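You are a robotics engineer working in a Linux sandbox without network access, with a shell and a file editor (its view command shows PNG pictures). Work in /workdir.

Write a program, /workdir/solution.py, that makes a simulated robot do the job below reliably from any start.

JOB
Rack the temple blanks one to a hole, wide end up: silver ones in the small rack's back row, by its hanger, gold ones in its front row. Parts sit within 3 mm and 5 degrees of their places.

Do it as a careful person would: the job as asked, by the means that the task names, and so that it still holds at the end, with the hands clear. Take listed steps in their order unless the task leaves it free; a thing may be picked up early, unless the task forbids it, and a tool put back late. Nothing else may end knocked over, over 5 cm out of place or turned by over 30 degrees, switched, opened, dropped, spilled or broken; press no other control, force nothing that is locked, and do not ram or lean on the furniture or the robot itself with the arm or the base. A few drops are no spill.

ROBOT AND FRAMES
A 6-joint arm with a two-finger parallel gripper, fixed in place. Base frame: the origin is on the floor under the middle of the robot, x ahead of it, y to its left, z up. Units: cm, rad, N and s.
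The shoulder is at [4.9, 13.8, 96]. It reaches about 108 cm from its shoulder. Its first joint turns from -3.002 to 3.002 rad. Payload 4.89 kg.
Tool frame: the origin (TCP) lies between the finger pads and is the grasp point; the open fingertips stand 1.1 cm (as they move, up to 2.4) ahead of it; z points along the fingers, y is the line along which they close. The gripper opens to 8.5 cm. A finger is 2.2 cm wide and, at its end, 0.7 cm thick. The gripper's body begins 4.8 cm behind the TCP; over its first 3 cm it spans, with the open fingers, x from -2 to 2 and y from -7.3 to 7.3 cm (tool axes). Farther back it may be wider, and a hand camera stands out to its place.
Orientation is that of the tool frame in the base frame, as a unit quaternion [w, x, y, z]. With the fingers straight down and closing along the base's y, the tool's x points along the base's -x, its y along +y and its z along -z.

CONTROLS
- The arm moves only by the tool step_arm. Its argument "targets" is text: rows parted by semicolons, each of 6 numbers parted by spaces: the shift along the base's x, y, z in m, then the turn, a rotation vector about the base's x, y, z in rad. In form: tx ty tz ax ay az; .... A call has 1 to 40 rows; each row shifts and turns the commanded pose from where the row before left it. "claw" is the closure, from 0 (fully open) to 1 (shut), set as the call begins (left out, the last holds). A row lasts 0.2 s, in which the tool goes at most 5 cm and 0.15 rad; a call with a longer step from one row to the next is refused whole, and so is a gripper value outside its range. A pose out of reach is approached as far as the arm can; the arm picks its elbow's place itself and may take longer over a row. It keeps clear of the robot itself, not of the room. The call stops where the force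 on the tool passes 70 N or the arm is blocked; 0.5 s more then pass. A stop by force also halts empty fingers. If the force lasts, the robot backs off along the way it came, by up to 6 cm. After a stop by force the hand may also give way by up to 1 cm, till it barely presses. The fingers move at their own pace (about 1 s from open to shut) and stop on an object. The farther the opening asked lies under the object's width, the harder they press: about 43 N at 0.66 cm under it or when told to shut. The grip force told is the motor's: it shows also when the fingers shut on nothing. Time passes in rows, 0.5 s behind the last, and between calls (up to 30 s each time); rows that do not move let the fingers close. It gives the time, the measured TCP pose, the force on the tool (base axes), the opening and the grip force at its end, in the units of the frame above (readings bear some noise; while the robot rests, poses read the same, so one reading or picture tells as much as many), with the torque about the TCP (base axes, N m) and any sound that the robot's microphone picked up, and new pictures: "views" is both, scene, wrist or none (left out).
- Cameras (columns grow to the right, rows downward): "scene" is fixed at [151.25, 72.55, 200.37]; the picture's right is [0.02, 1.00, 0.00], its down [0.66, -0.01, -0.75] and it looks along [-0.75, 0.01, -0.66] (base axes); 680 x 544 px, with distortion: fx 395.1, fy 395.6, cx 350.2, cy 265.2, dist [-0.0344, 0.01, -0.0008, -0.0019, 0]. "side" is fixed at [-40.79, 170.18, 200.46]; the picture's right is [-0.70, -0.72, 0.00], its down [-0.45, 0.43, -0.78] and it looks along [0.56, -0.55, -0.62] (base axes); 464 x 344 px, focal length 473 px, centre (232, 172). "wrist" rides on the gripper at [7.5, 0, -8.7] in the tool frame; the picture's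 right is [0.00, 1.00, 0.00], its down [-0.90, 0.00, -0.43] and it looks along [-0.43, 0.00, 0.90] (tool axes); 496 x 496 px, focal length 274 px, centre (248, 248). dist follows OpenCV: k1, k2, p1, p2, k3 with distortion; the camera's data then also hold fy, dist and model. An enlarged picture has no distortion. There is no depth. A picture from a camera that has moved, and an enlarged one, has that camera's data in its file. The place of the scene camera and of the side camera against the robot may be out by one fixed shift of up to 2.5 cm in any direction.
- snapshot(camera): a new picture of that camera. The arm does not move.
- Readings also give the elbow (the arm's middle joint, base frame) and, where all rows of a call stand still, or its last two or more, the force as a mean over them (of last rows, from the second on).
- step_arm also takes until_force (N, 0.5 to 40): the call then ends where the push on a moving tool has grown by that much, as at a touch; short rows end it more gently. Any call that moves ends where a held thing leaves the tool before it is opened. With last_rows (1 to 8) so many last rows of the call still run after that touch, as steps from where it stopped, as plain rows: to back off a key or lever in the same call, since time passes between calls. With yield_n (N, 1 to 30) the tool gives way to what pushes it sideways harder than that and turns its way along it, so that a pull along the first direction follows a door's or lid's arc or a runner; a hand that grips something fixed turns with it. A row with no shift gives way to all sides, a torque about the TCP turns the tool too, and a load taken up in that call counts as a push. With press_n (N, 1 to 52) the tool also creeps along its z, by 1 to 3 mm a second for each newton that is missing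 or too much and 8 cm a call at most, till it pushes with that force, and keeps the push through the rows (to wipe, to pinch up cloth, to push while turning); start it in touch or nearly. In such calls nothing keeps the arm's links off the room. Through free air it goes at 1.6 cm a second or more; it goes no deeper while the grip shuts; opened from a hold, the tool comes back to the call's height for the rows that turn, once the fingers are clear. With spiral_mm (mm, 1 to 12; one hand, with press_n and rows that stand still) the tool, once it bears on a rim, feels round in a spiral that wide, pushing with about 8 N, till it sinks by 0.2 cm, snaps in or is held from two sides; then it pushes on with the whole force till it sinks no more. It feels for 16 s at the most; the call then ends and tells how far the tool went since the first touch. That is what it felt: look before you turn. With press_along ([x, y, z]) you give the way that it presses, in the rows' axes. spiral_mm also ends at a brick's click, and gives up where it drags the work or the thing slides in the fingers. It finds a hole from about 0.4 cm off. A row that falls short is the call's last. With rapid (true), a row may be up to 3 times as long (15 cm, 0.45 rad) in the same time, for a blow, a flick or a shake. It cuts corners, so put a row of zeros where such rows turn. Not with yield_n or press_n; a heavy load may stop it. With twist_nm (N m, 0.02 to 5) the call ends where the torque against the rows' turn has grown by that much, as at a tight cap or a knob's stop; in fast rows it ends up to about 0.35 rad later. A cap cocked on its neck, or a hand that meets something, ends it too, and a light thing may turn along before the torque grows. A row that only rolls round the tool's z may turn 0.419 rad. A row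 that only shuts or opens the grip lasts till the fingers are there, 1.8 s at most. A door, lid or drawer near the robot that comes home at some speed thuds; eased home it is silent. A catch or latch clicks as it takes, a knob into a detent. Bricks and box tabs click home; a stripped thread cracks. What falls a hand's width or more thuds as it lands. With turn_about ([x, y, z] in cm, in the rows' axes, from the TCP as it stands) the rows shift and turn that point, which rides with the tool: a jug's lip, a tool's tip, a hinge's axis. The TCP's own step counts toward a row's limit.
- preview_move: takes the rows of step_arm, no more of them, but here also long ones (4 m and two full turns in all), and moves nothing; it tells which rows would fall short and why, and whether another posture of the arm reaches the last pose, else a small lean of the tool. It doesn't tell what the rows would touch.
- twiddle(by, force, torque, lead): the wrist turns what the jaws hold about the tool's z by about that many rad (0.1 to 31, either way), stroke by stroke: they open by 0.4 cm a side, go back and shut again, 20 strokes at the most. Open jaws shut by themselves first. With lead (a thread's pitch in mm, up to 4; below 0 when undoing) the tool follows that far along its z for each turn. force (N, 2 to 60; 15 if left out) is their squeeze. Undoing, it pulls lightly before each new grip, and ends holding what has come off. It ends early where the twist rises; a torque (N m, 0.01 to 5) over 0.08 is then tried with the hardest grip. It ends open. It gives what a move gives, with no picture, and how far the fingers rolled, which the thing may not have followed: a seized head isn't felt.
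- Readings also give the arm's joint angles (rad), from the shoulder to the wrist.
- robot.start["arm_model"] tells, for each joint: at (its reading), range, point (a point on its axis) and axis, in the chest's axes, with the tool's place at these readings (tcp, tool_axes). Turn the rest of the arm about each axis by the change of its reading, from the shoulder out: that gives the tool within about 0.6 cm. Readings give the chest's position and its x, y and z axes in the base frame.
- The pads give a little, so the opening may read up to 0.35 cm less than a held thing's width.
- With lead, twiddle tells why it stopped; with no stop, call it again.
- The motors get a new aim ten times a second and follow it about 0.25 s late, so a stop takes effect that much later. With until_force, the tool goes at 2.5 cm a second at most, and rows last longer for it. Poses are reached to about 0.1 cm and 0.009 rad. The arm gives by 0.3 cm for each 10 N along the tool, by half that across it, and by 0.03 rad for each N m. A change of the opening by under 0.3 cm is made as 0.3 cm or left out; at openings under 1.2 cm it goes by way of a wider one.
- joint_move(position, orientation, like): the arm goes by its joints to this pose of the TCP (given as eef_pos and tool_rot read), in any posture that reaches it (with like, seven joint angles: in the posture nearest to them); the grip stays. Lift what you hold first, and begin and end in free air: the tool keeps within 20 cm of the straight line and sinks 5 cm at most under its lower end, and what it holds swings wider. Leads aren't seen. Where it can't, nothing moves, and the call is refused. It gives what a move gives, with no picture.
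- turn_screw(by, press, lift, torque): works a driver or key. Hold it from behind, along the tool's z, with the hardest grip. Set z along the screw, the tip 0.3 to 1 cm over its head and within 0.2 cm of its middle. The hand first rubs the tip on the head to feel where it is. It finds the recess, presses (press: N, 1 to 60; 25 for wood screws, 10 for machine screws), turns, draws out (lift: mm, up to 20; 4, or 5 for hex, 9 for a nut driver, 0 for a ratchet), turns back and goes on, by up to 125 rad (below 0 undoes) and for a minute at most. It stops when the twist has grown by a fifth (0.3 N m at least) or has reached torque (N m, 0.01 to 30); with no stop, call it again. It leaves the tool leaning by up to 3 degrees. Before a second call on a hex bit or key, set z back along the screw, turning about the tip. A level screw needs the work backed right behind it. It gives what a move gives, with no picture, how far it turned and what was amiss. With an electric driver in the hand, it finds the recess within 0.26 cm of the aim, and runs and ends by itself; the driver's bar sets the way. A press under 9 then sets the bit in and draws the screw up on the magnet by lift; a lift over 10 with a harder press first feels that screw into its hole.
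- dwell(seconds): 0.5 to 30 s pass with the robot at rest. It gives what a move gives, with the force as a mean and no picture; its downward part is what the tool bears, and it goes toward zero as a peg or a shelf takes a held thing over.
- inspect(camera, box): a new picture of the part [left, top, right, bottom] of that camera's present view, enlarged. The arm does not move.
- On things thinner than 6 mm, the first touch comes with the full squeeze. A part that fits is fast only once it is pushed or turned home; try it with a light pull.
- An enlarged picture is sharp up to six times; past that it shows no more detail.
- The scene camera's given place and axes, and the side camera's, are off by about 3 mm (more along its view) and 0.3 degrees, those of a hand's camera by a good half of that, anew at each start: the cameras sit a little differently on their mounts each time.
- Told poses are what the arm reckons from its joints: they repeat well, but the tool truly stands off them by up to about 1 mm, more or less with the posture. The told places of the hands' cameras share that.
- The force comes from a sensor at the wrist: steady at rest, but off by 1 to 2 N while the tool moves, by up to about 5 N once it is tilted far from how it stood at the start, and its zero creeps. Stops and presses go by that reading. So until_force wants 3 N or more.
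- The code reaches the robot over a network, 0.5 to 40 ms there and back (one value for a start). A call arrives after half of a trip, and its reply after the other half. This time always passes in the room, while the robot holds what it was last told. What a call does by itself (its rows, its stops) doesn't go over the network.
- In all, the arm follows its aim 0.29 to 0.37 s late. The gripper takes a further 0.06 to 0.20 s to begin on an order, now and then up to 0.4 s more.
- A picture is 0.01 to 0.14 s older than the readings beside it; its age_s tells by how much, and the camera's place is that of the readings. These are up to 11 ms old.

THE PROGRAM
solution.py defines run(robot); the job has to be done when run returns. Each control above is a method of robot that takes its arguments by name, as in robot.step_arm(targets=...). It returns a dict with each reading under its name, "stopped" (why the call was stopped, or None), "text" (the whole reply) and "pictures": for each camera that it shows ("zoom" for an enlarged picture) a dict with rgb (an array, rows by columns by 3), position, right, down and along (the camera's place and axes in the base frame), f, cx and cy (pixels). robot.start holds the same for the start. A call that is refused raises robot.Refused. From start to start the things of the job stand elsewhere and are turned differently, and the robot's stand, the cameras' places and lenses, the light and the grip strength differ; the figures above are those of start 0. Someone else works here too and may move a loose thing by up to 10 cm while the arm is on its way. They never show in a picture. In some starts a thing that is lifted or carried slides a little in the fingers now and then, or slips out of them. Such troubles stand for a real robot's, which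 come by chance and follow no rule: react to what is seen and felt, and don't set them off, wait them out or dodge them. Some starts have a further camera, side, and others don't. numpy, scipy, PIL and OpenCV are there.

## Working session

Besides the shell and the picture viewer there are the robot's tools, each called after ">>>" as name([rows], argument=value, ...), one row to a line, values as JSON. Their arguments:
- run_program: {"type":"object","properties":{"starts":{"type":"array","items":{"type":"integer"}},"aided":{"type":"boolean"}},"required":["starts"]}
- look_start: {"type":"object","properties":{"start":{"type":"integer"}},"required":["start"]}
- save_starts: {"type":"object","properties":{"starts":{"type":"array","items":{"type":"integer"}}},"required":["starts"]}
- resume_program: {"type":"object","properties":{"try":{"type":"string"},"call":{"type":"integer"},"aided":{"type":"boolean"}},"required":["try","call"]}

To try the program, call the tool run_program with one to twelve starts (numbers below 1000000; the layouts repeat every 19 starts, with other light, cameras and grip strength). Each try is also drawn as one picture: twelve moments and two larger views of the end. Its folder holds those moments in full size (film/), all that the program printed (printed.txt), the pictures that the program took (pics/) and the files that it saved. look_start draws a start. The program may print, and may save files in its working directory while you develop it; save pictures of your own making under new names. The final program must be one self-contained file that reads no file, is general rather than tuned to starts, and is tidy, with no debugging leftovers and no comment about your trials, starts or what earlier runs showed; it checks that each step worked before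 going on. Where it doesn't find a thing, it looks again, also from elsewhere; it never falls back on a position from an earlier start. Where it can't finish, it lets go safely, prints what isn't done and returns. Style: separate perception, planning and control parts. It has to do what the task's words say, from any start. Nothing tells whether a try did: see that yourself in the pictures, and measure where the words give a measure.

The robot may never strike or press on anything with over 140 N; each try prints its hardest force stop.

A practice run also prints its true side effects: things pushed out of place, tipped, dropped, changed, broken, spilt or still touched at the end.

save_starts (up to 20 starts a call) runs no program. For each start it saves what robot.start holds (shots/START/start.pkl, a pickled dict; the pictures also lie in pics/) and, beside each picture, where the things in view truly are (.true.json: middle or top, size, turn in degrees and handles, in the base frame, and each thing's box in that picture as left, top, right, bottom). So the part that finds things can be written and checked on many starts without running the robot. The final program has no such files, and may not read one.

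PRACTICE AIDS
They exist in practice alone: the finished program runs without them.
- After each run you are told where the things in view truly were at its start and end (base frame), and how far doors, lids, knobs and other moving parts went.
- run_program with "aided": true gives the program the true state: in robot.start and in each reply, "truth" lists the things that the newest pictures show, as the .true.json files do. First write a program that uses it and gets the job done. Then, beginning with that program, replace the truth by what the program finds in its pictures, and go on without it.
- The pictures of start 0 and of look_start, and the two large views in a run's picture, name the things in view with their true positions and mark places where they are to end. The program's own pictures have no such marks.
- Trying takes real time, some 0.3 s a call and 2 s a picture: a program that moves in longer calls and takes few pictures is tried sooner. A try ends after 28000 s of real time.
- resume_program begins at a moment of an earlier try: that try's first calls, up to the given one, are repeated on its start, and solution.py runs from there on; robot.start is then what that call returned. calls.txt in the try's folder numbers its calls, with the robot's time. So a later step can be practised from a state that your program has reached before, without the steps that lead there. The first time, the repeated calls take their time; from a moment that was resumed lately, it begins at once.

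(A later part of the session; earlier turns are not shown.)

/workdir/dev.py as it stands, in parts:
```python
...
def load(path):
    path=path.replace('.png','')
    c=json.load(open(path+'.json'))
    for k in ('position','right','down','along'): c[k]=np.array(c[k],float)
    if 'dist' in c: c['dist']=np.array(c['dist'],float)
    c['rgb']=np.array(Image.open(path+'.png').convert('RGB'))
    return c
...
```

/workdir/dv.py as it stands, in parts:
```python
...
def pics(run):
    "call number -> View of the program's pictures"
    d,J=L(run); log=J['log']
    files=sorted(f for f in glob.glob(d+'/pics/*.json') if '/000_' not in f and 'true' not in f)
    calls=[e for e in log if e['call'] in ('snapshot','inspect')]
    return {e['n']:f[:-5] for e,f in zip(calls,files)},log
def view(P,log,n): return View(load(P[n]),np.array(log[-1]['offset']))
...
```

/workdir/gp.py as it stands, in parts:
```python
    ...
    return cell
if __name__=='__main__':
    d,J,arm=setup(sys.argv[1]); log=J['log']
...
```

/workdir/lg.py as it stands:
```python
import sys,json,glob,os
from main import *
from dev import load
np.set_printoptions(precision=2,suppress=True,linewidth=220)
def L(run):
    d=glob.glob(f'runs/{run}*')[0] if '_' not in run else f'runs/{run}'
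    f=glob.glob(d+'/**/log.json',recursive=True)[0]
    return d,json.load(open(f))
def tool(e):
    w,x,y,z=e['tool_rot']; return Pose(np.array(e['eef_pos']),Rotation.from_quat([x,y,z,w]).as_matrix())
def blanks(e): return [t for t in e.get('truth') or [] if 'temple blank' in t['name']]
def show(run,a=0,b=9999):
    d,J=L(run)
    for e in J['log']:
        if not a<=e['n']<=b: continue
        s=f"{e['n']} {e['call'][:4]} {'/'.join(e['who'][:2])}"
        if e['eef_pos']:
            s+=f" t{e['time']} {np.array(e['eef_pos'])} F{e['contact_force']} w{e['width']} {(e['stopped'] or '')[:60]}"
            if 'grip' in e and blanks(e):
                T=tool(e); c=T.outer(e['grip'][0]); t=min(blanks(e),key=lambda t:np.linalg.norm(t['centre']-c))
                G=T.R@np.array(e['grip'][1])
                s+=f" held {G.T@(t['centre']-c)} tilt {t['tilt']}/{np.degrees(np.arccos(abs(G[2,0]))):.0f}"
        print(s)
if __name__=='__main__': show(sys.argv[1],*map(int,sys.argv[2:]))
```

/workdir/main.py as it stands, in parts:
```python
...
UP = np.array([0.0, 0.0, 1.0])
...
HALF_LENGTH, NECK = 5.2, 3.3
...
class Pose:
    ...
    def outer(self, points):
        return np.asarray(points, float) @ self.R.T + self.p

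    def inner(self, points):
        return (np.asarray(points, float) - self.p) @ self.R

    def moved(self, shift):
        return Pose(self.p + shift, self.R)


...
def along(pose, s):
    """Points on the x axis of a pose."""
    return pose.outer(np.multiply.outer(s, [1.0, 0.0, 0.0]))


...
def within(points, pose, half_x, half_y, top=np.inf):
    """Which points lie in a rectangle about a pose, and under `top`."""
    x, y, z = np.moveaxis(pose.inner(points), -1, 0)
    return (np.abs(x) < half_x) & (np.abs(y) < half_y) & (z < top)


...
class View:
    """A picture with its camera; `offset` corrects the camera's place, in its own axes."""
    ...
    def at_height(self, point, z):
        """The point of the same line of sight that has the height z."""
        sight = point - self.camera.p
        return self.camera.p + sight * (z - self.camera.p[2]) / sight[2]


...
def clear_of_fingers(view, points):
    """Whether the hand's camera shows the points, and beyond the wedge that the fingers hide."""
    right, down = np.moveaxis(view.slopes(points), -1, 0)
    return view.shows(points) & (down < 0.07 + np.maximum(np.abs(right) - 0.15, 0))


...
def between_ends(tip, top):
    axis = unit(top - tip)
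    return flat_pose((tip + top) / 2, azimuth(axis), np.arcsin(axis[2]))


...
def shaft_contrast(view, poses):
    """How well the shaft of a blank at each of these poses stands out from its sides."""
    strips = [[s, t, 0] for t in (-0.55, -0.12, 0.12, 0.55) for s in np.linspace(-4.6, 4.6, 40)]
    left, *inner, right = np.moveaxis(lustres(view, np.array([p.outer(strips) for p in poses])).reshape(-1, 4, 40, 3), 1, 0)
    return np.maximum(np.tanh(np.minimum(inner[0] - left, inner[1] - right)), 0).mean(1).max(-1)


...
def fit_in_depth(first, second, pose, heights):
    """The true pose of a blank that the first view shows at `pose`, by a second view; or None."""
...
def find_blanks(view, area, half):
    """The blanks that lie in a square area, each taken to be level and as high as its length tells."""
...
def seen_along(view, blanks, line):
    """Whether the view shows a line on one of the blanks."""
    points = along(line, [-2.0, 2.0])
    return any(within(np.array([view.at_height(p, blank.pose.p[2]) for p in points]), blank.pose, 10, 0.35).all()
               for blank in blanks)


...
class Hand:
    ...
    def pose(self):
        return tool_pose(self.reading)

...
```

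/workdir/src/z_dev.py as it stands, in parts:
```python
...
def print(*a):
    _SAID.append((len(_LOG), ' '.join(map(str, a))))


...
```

View /workdir/tmp.png

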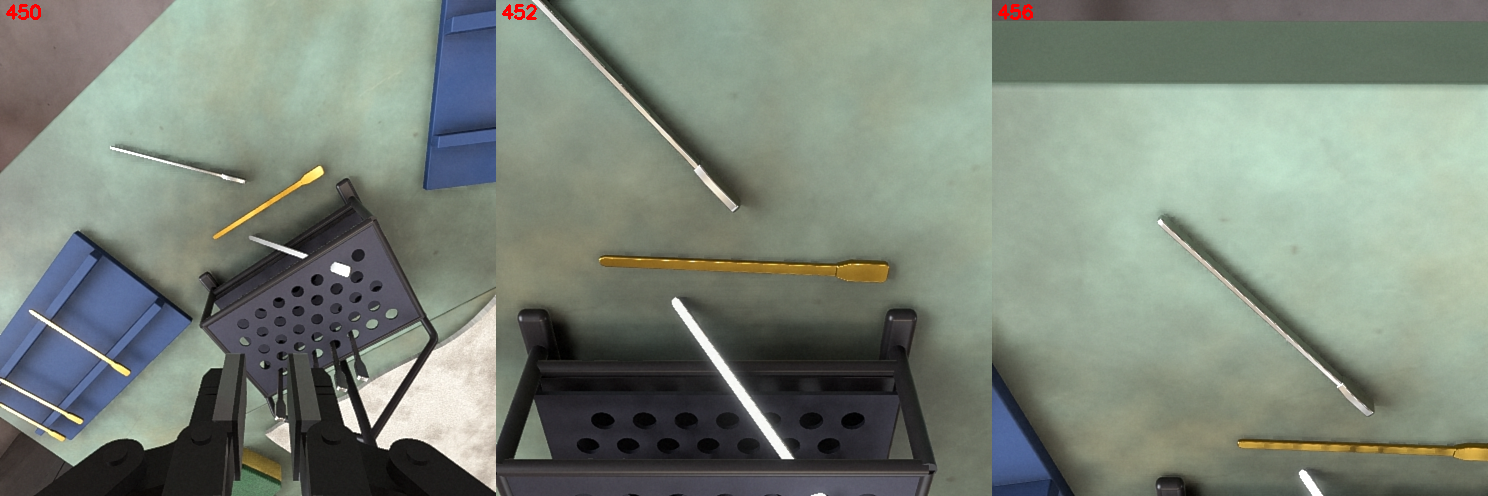

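```bash
cd /workdir && cat > dn.py <<'E'
"natural drops: place in the rack's frame"
from lg import *
out=[]; n_runs=0
for p in sorted(sum([glob.glob(f'runs/{r}*') for r in sys.argv[1:]],[])):
    run=os.path.basename(p)
    try: d,J=L(run)
    except Exception: continue
    log=J['log']; n_runs+=1; sab=[n for n,t in J.get('said',[]) if t=='DROP']
    for n,t in J.get('said',[]):
        if 'slipped' not in t or n-3 in sab: continue
        e=log[n-1]; rack=Pose(*map(np.array,e['rack'])); g=next(x for x in log[n-1::-1] if 'grip' in x); c=rack.inner(tool(e).outer(g['grip'][0]))
        out.append((round(c[0]),round(c[1]),round(c[2])))
print(n_runs,len(out)); print(sorted(out,key=lambda c:np.hypot(c[0],c[1])))
E
python dn.py 010 011 012 017
for s in 9 12 16 17; do echo "--- $s"; python - <<E
from lg import *
d,J=L('017_start$s'); log=J['log']; rack=Pose(*map(np.array,log[-1]['rack']))
seen={}
for e in log[-260:]:
    for t in blanks(e):
        c=np.array(t['centre'])
        if not (abs(c[2]-83.2)<0.15 and t['tilt']<12) and 'grip' not in e: seen[(t['name'][0],*rack.inner(c)[:2].round(0))]=(e['n'],rack.inner(c)+[0,0,7],t['yaw']+45,t['tilt'])
print(*[(k[0],*v) for k,v in seen.items()][-3:],sep='\n'); print([(c,rack.inner(p)+[0,0,7]) for c,p,a in next(e for e in log[::-1] if 'lying' in e)['lying']])
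E
done
```

```text
38 39
[(5, 3, 2), (-7, -7, 7), (-3, -10, 9), (5, -10, -3), (2, -11, -2), (-5, -12, -3), (11, -7, 4), (9, -10, 7), (-5, -13, -1), (15, 0, -1), (14, -6, -1), (14, -8, -1), (-14, -9, 4), (-16, -5, -1), (-16, -7, 3), (18, 1, -1), (10, -15, 6), (-19, -2, -1), (17, -9, -6), (18, -7, -1), (18, -7, -1), (14, -14, 3), (-15, -13, -1), (-19, -8, 3), (-20, -6, -1), (21, -1, -1), (-21, -5, -1), (-22, -3, -1), (-21, -11, -1), (-21, -11, 1), (-24, -5, -1), (-26, -8, -2), (26, -9, -4), (-29, -3, -1), (-28, -9, -1), (-31, -9, -1), (31, -9, -1), (33, -9, -1), (33, -9, -1)]
--- 9
('g', 1133, array([-15.72, -10.72,   2.03]), -25.0, 90)
('g', 1293, array([-11.83,  -4.85,   0.63]), 6.0, 96)
('g', 1302, array([-15.3 , -11.42,   2.03]), -25.0, 90)
[('gold', array([22.79, 16.13,  2.31]))]
--- 12
('g', 821, array([29.08, -8.41,  1.95]), 2.0, 90)
('g', 992, array([-9.95, -3.86,  0.15]), -59.0, 89)
('g', 982, array([31.76, -8.55,  1.95]), 9.0, 90)
[('gold', array([-10.2 ,  -3.72,   0.02]))]
--- 16
('g', 1306, array([ 8.49, -4.93,  0.22]), 0.0, 90)
[('gold', array([ 8.5 , -4.99,  0.19]))]
--- 17
('g', 572, array([18.02, -8.06,  2.03]), 187.0, 90)
('g', 651, array([21.06, -7.73,  2.03]), 187.0, 90)
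('g', 627, array([12.01, -8.81,  2.03]), 187.0, 90)
[('gold', array([-8.29, -1.3 ,  0.2 ]))]
```

```bash
cd /workdir && cat dv.py | head -20; cat > t_d1.py <<'E'
from dv import *
P,log=pics('017_start0'); e=log[449]; rack=Pose(*map(np.array,e['rack']))
v1,v2=view(P,log,450),view(P,log,456)
f=lambda p:(rack.inner(along(p,[-5.2,5.2]))+[0,0,7]).round(1).tolist()
print(rack.inner(v1.camera.p)+[0,0,7],rack.inner(v2.camera.p)+[0,0,7])
area=Pose(np.array([*rack.outer([0,-7,0])[:2],78.1]),rack.R)
for b in find_blanks(v1,area,14):
    print(b.colour,f(b.pose))
    if rack.inner(b.pose.p)[1]<-11:
        heights=76+np.arange(0,9.5,0.15); pose=b.pose
        tips,tops=(np.array([v1.at_height(end,z) for z in heights]) for end in along(pose,[-HALF_LENGTH,HALF_LENGTH]))
        ex=np.abs(np.linalg.norm(tips[:,None]-tops,axis=-1)-10.4); tr=[between_ends(tips[i],tops[j]) for i,j in np.argwhere(ex<1)]
        c=shaft_contrast(v2,tr); sc=c-0.15*ex[ex<1]
        for k in np.argsort(-sc)[:3]: print('  ',f(tr[k]),c[k],sc[k])
        k=np.argmin([abs(t.p[2]-76.3)+abs(t.R[2,0])*5 for t in tr]); print('  true',f(tr[k]),c[k],sc[k])
        r=fit_in_depth(v1,v2,pose,heights); print(r and f(r))
E
python t_d1.py
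```

```text
from lg import *
from PIL import Image
def pics(run):
    "call number -> View of the program's pictures"
    d,J=L(run); log=J['log']
    files=sorted(f for f in glob.glob(d+'/pics/*.json') if '/000_' not in f and 'true' not in f)
    calls=[e for e in log if e['call'] in ('snapshot','inspect')]
    return {e['n']:f[:-5] for e,f in zip(calls,files)},log
def view(P,log,n): return View(load(P[n]),np.array(log[-1]['offset']))
def last_pose(log,n):
    return next(tool(e) for e in log[n-1::-1] if e['eef_pos'])
def save(ims,cols,name='tmp.png'):
    ims=[np.asarray(i).clip(0,255).astype(np.uint8) for i in ims]; h=max(i.shape[0] for i in ims); w=max(i.shape[1] for i in ims)
    o=np.zeros((h*((len(ims)+cols-1)//cols),w*cols,3),np.uint8)
    for k,i in enumerate(ims): o[k//cols*h:k//cols*h+i.shape[0],k%cols*w:k%cols*w+i.shape[1]]=i
    Image.fromarray(o).save(name)
[ -4.83 -13.36  29.74] [  2.92 -31.3   21.07]
gold [[4.1, -8.0, -0.1], [-6.3, -7.5, -0.1]]
silver [[2.1, -5.6, -3.0], [-3.9, 2.9, -3.0]]
silver [[6.4, -17.9, -0.8], [-0.5, -10.2, -0.8]]
   [[3.4, -16.9, 8.3], [-1.1, -10.1, 1.9]] 0.4816216 0.3342934224192642
   [[3.3, -16.9, 8.5], [-1.1, -10.2, 1.9]] 0.38049394 0.2415158044343879
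   [[3.4, -16.9, 8.3], [-1.1, -10.2, 1.7]] 0.356993 0.22389699128276358
  true [[6.2, -17.9, 0.2], [-0.8, -10.1, 0.2]] 0.051612657 0.001143008392537316
[[-0.7, -10.4, 1.9], [3.5, -17.2, 8.6]]
```

```bash
cd /workdir && cat > t_d2.py <<'E'
"dataset of scans with strays"
from dv import *
import pickle
from multiprocessing import Pool
def odd(t): c=t['centre']; return not (abs(c[2]-78.1)<0.15 and abs(t['tilt']-90)<2) and not (abs(c[2]-83.2)<0.15 and t['tilt']<12)
def job(run):
    P,log=pics(run); out=[]; count=Counter()
    for i,e in enumerate(log):
        if e['who'][:2]!=['zoom','scan']: continue
        T=[t for t in blanks(log[i-1])]; S=[t for t in T if odd(t)]
        v=view(P,log,e['n']); rack=Pose(*map(np.array,e['rack']))
        c=v.at_height(v.camera.p+v.camera.R[:,2],78.1)
        S=[t for t in S if np.linalg.norm((t['centre']-c)[:2])<12]
        keys=[tuple(np.round(np.array(t['centre'])/1.5)) for t in S]
        if not S or min(count[k] for k in keys)>=3: continue
        count.update(keys)
        sec=[]
        for x in log[i+1:]:
            if x['who'][:2]==['zoom','place_stray']: sec.append(x['n'])
            elif x['call']!='step_arm': break
        out.append(dict(run=run,n=e['n'],file=P[e['n']],off=log[-1]['offset'],rack=e['rack'],boards=e['boards'],c=c,T=T,S=S,sec=[(n,P[n]) for n in sec]))
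    return out
if __name__=='__main__':
    runs=[os.path.basename(p) for p in glob.glob('runs/017*')+glob.glob('runs/012*')]
    D=sum(Pool(2).map(job,runs),[]); pickle.dump(D,open('d2.pkl','wb')); print(len(D),sum(len(d['S']) for d in D))
E
cat > t_d3.py <<'E'
"detection of strays in the dataset"
from dv import *
import pickle
from multiprocessing import Pool
def job(d):
    v=View(load(d['file']),np.array(d['off'])); rack=Pose(*map(np.array,d['rack'])); area=Pose(d['c'],rack.R)
    seen=find_blanks(v,area,14)
    if within(rack.p,area,14,14): seen+=[b for b in find_blanks(v,rack.moved(UP*0.15),10) if not seen_along(v,seen,b.pose)]
    return seen
if __name__=='__main__':
    D=pickle.load(open('d2.pkl','rb')); R=Pool(2).map(job,D); pickle.dump(R,open('d3.pkl','wb')); tally=Counter(); miss=[]; ph=[]
    for d,seen in zip(D,R):
        v=View(load(d['file']),np.array(d['off'])); rack=Pose(*map(np.array,d['rack']))
        for t in d['S']:
            c=np.array(t['centre']); ok=any(np.linalg.norm(v.at_height(b.pose.p,c[2])-c)<1.0 for b in seen)
            vis=clear_of_fingers(v,c[None])[0]
            tally[t['name'][0],bool(ok),bool(vis)]+=1
            if not ok and vis: miss.append(f"{d['run'][1:3]}.{d['run'][9:]}:{d['n']}{t['name'][0]}{(rack.inner(c)+[0,0,7]).round(1).tolist()}t{t['tilt']}".replace(' ',''))
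    print(tally); print(*miss)
E
python t_d2.py && time python t_d3.py
```

```text
140 165
Counter({('s', True, True): 71, ('g', True, True): 49, ('g', False, True): 25, ('s', False, True): 14, ('g', False, False): 4, ('s', False, False): 2})
17.0:296s[-1.2,-4.4,3.8]t43 17.0:301s[2.8,-14.0,0.2]t89 17.0:461s[-1.3,-4.4,3.8]t43 17.0:526g[-1.4,-12.6,0.0]t90 17.0:526s[-1.3,-4.4,3.8]t43 17.18:346g[10.0,-5.2,0.3]t89 17.18:351g[-1.9,-10.5,0.3]t89 17.18:436g[-20.0,-11.5,0.1]t90 17.18:439g[-20.0,-11.5,0.1]t90 17.18:483g[-5.5,-11.6,0.1]t90 17.18:612g[-3.3,-13.1,0.1]t90 17.16:82s[-12.8,-2.4,1.1]t87 17.16:828g[8.5,-4.9,0.2]t90 17.16:845g[8.5,-4.9,0.2]t90 17.9:74s[0.3,-15.2,0.3]t89 17.9:167s[-8.1,-9.8,0.1]t90 17.9:167s[0.3,-15.2,0.3]t89 17.9:222s[-8.1,-9.8,0.1]t90 17.9:439g[-14.0,-3.6,0.7]t96 17.9:447g[-14.0,-3.6,0.7]t96 17.9:672g[-11.2,-12.5,0.1]t90 17.9:789g[-11.0,-12.5,0.1]t90 17.9:1004g[-10.7,-11.4,0.6]t95 17.9:1014g[-10.7,-11.4,0.6]t95 17.9:1050g[-10.5,-11.3,0.5]t95 17.9:1170g[-11.9,-4.9,0.6]t96 17.9:1265g[-11.7,-4.8,0.7]t96 17.9:1280g[-11.7,-4.8,0.7]t96 17.12:285s[-7.2,-5.3,0.8]t88 17.12:293s[-7.2,-5.3,0.8]t88 17.12:311s[-7.2,-5.3,0.8]t88 17.12:481g[-5.2,-12.3,0.0]t90 17.12:683g[-5.0,-11.4,0.2]t89 17.6:407g[-2.0,-9.3,-0.0]t90 17.6:474g[5.6,-4.8,7.1]t90 17.6:479g[5.6,-4.8,7.1]t90 17.5:265s[-9.6,-3.7,0.6]t83 17.17:105s[-11.9,-2.1,0.0]t90 17.17:678g[-8.4,-1.2,0.1]t90
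real	2m5.681s
user	3m40.872s
sys	0m22.525s
```

```bash
cd /workdir; ls; wc -l src/*.py; cat build.sh
```

```text
all012.pkl
all2.npy
all3.npy
build.sh
calib.py
calib2.py
col.pkl
d2.pkl
d3.pkl
dev.py
dn.py
dr2.py
drops.py
dv.py
dz.py
ed.py
ev.py
fp.pkl
fp2.pkl
gp.py
hov.pkl
hov.py
ins.py
kin.py
lg.py
lk.py
lk2.py
main.py
mk.py
mont.py
old
ov.py
over.pkl
p1.txt
p2.txt
pair.pkl
pics
pl.py
rel.py
rk.py
rt.py
runs
s2.py
sh.py
shl.py
shots
slip.py
solution.py
sq.py
src
st.py
st011.pkl
start0
t2.py
t3.py
t_all.py
t_all2.py
t_all3.py
t_b.py
t_cal.py
t_cf.py
t_col.py
t_d1.py
t_d2.py
t_d3.py
t_fp.py
t_fp2.py
t_fp3.py
t_fp4.py
t_h2.py
t_held.py
t_lu.py
t_o2.py
t_o3.py
t_o4.py
t_o5.py
t_ov.py
t_over.py
t_plan.py
t_r49.py
t_see.py
t_sg.py
t_sl.py
t_st.py
t_st2.py
t_st3.py
t_st4.py
t_tr.py
tmp
tmp.png
tr.py
  149 src/a_head.py
  137 src/b_see.py
  299 src/c_see.py
   50 src/d_see.py
  515 src/e_plan.py
   98 src/f_ctl.py
  536 src/g_job.py
   68 src/z_dev.py
 1852 total
#!/bin/sh
set -e; cd /workdir/src; cat a_head.py b_see.py c_see.py d_see.py e_plan.py f_ctl.py g_job.py > ../main.py
if [ "$1" = final ]; then cp ../main.py ../solution.py; else cat ../main.py z_dev.py $1 > ../solution.py; fi
cd ..; python -c "import solution"
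```

```bash
cd /workdir; cat src/a_head.py src/b_see.py
```

```text
"""Rack the temple blanks, wide end up: silver in the back row, gold in the front row.

Lengths are in cm and angles in rad. The parts: geometry, perception, planning, control, the job.
"""
import itertools
from collections import Counter
from dataclasses import dataclass

import cv2
import numpy as np
from scipy.ndimage import gaussian_filter1d, maximum_filter
from scipy.optimize import least_squares
from scipy.spatial.transform import Rotation

# ======================================================================================
# Geometry: the sizes of the things, and poses
# ======================================================================================

UP = np.array([0.0, 0.0, 1.0])
BENCH_GUESS = 76.0              # only to aim the first look; the height is then measured

# The hand, in the tool frame.
FULL_OPENING = 8.5
TIPS_OPEN, TIPS_SHUT = 1.1, 2.39
PAD_HALF_WIDTH = 1.1
CAMERA_PLACE = np.array([7.5, 0.0, -8.8])
CAMERA_AXES = np.array([[0.0, 1.0, 0.0], [-0.903, 0.0, -0.43], [-0.43, 0.0, 0.903]]).T

# A blank, along its axis from its middle towards the wide end.
HALF_LENGTH, NECK = 5.2, 3.3
SHAFT_WIDTH, HEAD_WIDTH, THICKNESS = 0.45, 0.8, 0.3

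# A board: x along its two ribs, y towards the side on which the wide ends lie, origin on the bench.
BOARD_HALF = np.array([11.5, 6.2])
BASE_HEIGHT, RIB_HEIGHT = 0.8, 1.95
RIBS, RIB_HALF_WIDTH = (-3.7, 2.8), 0.4
ON_RIBS = RIB_HEIGHT + THICKNESS / 2
BETWEEN_RIBS = -0.7             # the point of a blank on a board that lies midway between the ribs

# The rack: x along the rows, y towards the hanger, origin amid the holes of the top plate.
PLATE_HALF = np.array([7.5, 4.7])
PLATE_HEIGHT, HOLE_DEPTH, HOLE_RADIUS = 7.0, 5.0, 0.47
HOLES = np.array([[[1.6 * (k - 3) + (0.4 if row % 2 else -0.4), 1.386 * (row - 2), 0.0]
                   for k in range(7)] for row in range(5)])
STANDING = 2 * HALF_LENGTH - HOLE_DEPTH     # the height of a racked blank's top over the plate
ROW_OF = {"silver": 4, "gold": 0}
HANGER = np.array([[0, 5.25, -5], [0, 5.25, 21.2], [0, 4.6, 22.6], [0, 3.05, 23.15],
                   [0, 1.5, 22.6], [0, 0.85, 20.3]])
BRACES = np.array([[-7, 4.2, 0], [-6.8, 5.25, 1.5], [0, 5.25, 7.1], [6.8, 5.25, 1.5], [7, 4.2, 0]])


def unit(v):
    return v / np.linalg.norm(v, axis=-1, keepdims=True)


def level(v):
    return unit(v * np.array([1.0, 1.0, 0.0]))


def heading(angle):
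    return np.array([np.cos(angle), np.sin(angle), 0.0])


def azimuth(v):
    return np.arctan2(v[1], v[0])


def turn(vector):
    return Rotation.from_rotvec(vector).as_matrix()


def turn_between(start, end):
    return Rotation.from_matrix(end @ start.T).as_rotvec()


def axes_from(x, z):
    return np.stack([x, np.cross(z, x), z], axis=1)


@dataclass(frozen=True, eq=False)
class Pose:
    p: np.ndarray
    R: np.ndarray

    def __matmul__(self, other):
        return Pose(self.p + self.R @ other.p, self.R @ other.R)

    def inverse(self):
        return Pose(-self.R.T @ self.p, self.R.T)

    def outer(self, points):
        return np.asarray(points, float) @ self.R.T + self.p

    def inner(self, points):
        return (np.asarray(points, float) - self.p) @ self.R

    def moved(self, shift):
        return Pose(self.p + shift, self.R)


def flat_pose(p, yaw, pitch=0.0):
    return Pose(np.array(p, float), turn(UP * yaw) @ turn([0.0, -pitch, 0.0]))


def corners(pose, half_x, half_y):
    return pose.outer([[x, y, 0] for x in (-half_x, half_x) for y in (-half_y, half_y)])


def along(pose, s):
    """Points on the x axis of a pose."""
    return pose.outer(np.multiply.outer(s, [1.0, 0.0, 0.0]))


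def axis_points(pose):
    return along(pose, np.linspace(-HALF_LENGTH, HALF_LENGTH, 35))


def within(points, pose, half_x, half_y, top=np.inf):
    """Which points lie in a rectangle about a pose, and under `top`."""
    x, y, z = np.moveaxis(pose.inner(points), -1, 0)
    return (np.abs(x) < half_x) & (np.abs(y) < half_y) & (z < top)


def leaning(upright, tip, top):
    """A blank whose ends stand off from those of an upright one, each by (edgewise, flatwise)."""
    tip, top = np.array([-HALF_LENGTH, *tip]), np.array([HALF_LENGTH, *top])
    axis = unit(top - tip)
    return upright @ Pose((tip + top) / 2, axes_from(axis, unit(np.cross(axis, [0, 1, 0]))))


def resting(upright, top):
    """A blank in a hole that leans on the rim, with its top off an upright one's by (edgewise, flatwise)."""
    rim = top * min(1.0, (HOLE_RADIUS - SHAFT_WIDTH / 2) / (np.linalg.norm(top) + 1e-9))
    return leaning(upright, top + (rim - top) * 2 * HALF_LENGTH / STANDING, top)


def centred(grip):
    """The pads press a blank into the plane midway between them."""
    axis = unit(grip.R[:, 0] * [1, 0, 1])
    return Pose(grip.p * [1, 0, 1], axes_from(axis, unit(np.cross(axis, [0, np.sign(grip.R[1, 1]), 0]))))


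@dataclass(frozen=True, eq=False)
class Blank:
    """Its pose has x towards the wide end and z through the flat of it."""
    pose: Pose
    colour: str


# ======================================================================================
# Perception
# ======================================================================================

OPPONENTS = np.array([[0.2, 0.2, 0.2], [0.6, 0.0, -0.6], [-0.9, 1.8, -0.9]]) / 255


class View:
    """A picture with its camera; `offset` corrects the camera's place, in its own axes."""

    def __init__(self, picture, offset=(0.0, 0.0, 0.0)):
        self.rgb = np.asarray(picture["rgb"], np.float32)
        axes = np.stack([np.asarray(picture[k], float) for k in ("right", "down", "along")], 1)
        self.camera = Pose(np.asarray(picture["position"], float) + axes @ offset, axes)
        self.focal = np.array([picture["f"], picture.get("fy", picture["f"])])
        self.centre = np.array([picture["cx"], picture["cy"]])
        self.dist = picture.get("dist")
        self.size = np.array(self.rgb.shape[1::-1])

    def slopes(self, points):
        q = self.camera.inner(points)
        return q[..., :2] / np.maximum(q[..., 2:], 1e-3)

    def project(self, points):
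        xy = self.slopes(points)
        if self.dist is not None:
            r2 = np.minimum((xy ** 2).sum(-1, keepdims=True), 2.0)
            xy = xy * (1 + self.dist[0] * r2 + self.dist[1] * r2 ** 2)
        return xy * self.focal + self.centre

    def shows(self, points):
        uv = self.project(points)
        return ((uv > 2) & (uv < self.size - 2)).all(-1)

    def pixels(self, uv):
        uv = np.clip(uv - 0.5, -10, 10000).astype(np.float32)
        return cv2.remap(self.rgb, uv[..., 0], uv[..., 1], cv2.INTER_CUBIC,
                         borderMode=cv2.BORDER_REPLICATE).clip(0, 255)

    def colours(self, points):
        return self.pixels(self.project(points))

    def at_height(self, point, z):
        """The point of the same line of sight that has the height z."""
        sight = point - self.camera.p
        return self.camera.p + sight * (z - self.camera.p[2]) / sight[2]


def plane_grid(pose, half_x, half_y, per_cm):
    xs, ys = (np.arange(-round(h * per_cm), round(h * per_cm) + 1) / per_cm for h in (half_x, half_y))
    x, y = np.meshgrid(xs, ys)
    return pose.outer(np.dstack([x, y, np.zeros_like(x)]))


def hues(rgb):
    """Yellowness and greenness, both as ratios."""
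    r, g, b = np.moveaxis(np.log(rgb + 12.0), -1, 0)
    return 0.8 * (r - b), 1.6 * g - 0.8 * (r + b)


def is_blue(rgb):
    r, g, b = np.moveaxis(rgb + 8.0, -1, 0)
    return (b > 1.35 * r) & (b > 1.2 * g)


def edge_profiles(view, points, outward, reach, step=0.02):
    """Edge strength across an outline, at shifts of up to `reach` from each of its points."""
    shifts = np.arange(-reach - 3 * step, reach + 3.5 * step, step)
    across = view.colours(points[:, None] + shifts[:, None] * outward[:, None]) @ OPPONENTS.T
    slope = gaussian_filter1d(across, 1.5, axis=1, order=1)[:, 3:-3]
    return shifts[3:-3], np.linalg.norm(slope, axis=-1)


def nearest_edges(view, points, outward, reach):
    """The shift of each outline point to its edge, and a weight for it."""
    shifts, strength = edge_profiles(view, points, outward, reach)
    best = strength[:, 1:-1].argmax(1) + 1
    before, peak, after = (strength[np.arange(len(best)), best + k] for k in (-1, 0, 1))
    is_peak = (peak >= before) & (peak >= after) & view.shows(points)
    fraction = np.clip(0.5 * (after - before) / (2 * peak - before - after + 1e-9), -1, 1)
    weight = is_peak * np.minimum(peak / (0.5 * np.median(peak) + 1e-6), 1.0)
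    return shifts[best] + fraction * (shifts[1] - shifts[0]), weight


def softened(errors):
    """Errors whose squares grow only linearly beyond 1, so that outliers count for little."""
    return errors * np.sqrt(2 / (1 + np.hypot(1, errors)))


def fit_outline(views, outline, start, spread, reaches):
    """Fit the parameters of `outline` (giving points and outward directions) to the views.

    Gives the parameters and, for each view and point, whether an edge lies on the outline there.
    """
    start, x = np.array(start, float), np.array(start, float)
    for reach in reaches:
        points, outward = outline(x)
        matches = []
        for view in views:
            shift, weight = nearest_edges(view, points, outward, reach)
            matches.append((view, points + shift[:, None] * outward, weight))
        tangent = np.cross(outward, unit(points - views[0].camera.p))

        def errors(params):
            moved = outline(params)[0]
            parts = [(params - start) / spread]
            for view, edge, weight in matches:
                normal = unit(np.cross(tangent, edge - view.camera.p))
                parts.append(softened(weight * ((moved - edge) * normal).sum(1) / 0.03))
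            return np.concatenate(parts)

        result = least_squares(errors, x, x_scale=spread, max_nfev=15)
        x = result.x
    close = np.abs(result.fun[len(x):]).reshape(len(views), -1) < softened(2.0)
    return x, close & (np.array([weight for _, _, weight in matches]) > 0.3)


def camera_offset(view, tool, width):
    """How far the hand's camera sits from its told place, by the edges of the open pads."""
    points, outward = [], []
    for side in (-1, 1):
        y = side * width / 2
        for t in np.linspace(0, 1, 12):
            points += [[-PAD_HALF_WIDTH, y, 0.5 - 2.2 * t], [1.2 * t - 0.6, y, TIPS_OPEN],
                       [PAD_HALF_WIDTH, y + side * 0.13, 0.4 - 2.8 * t]]
            outward += [[-1, 0, 0], [0, 0, 1], [0, -side, 0]]
    points, outward = tool.outer(points), np.array(outward) @ tool.R.T
    trials = np.array(list(itertools.product(np.arange(-0.6, 0.61, 0.06), repeat=3)))
    seen = points - (trials @ view.camera.R.T)[:, None]
    lit, dark = (np.log(view.colours(seen + k * outward) + 12.0).mean(-1) for k in (0.07, -0.07))
    contrast = (lit - dark).reshape(len(trials), -1, 3)
    score = np.minimum(np.abs(contrast[..., :2]), 0.4).sum((1, 2)) - np.maximum(contrast[..., 2], -0.4).sum(1)
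    offset, on_edge = fit_outline([view], lambda x: (points - view.camera.R @ x, outward),
                                  trials[score.argmax()], np.full(3, 0.3), (0.14, 0.1))
    return offset if on_edge.mean() > 0.7 else None
```

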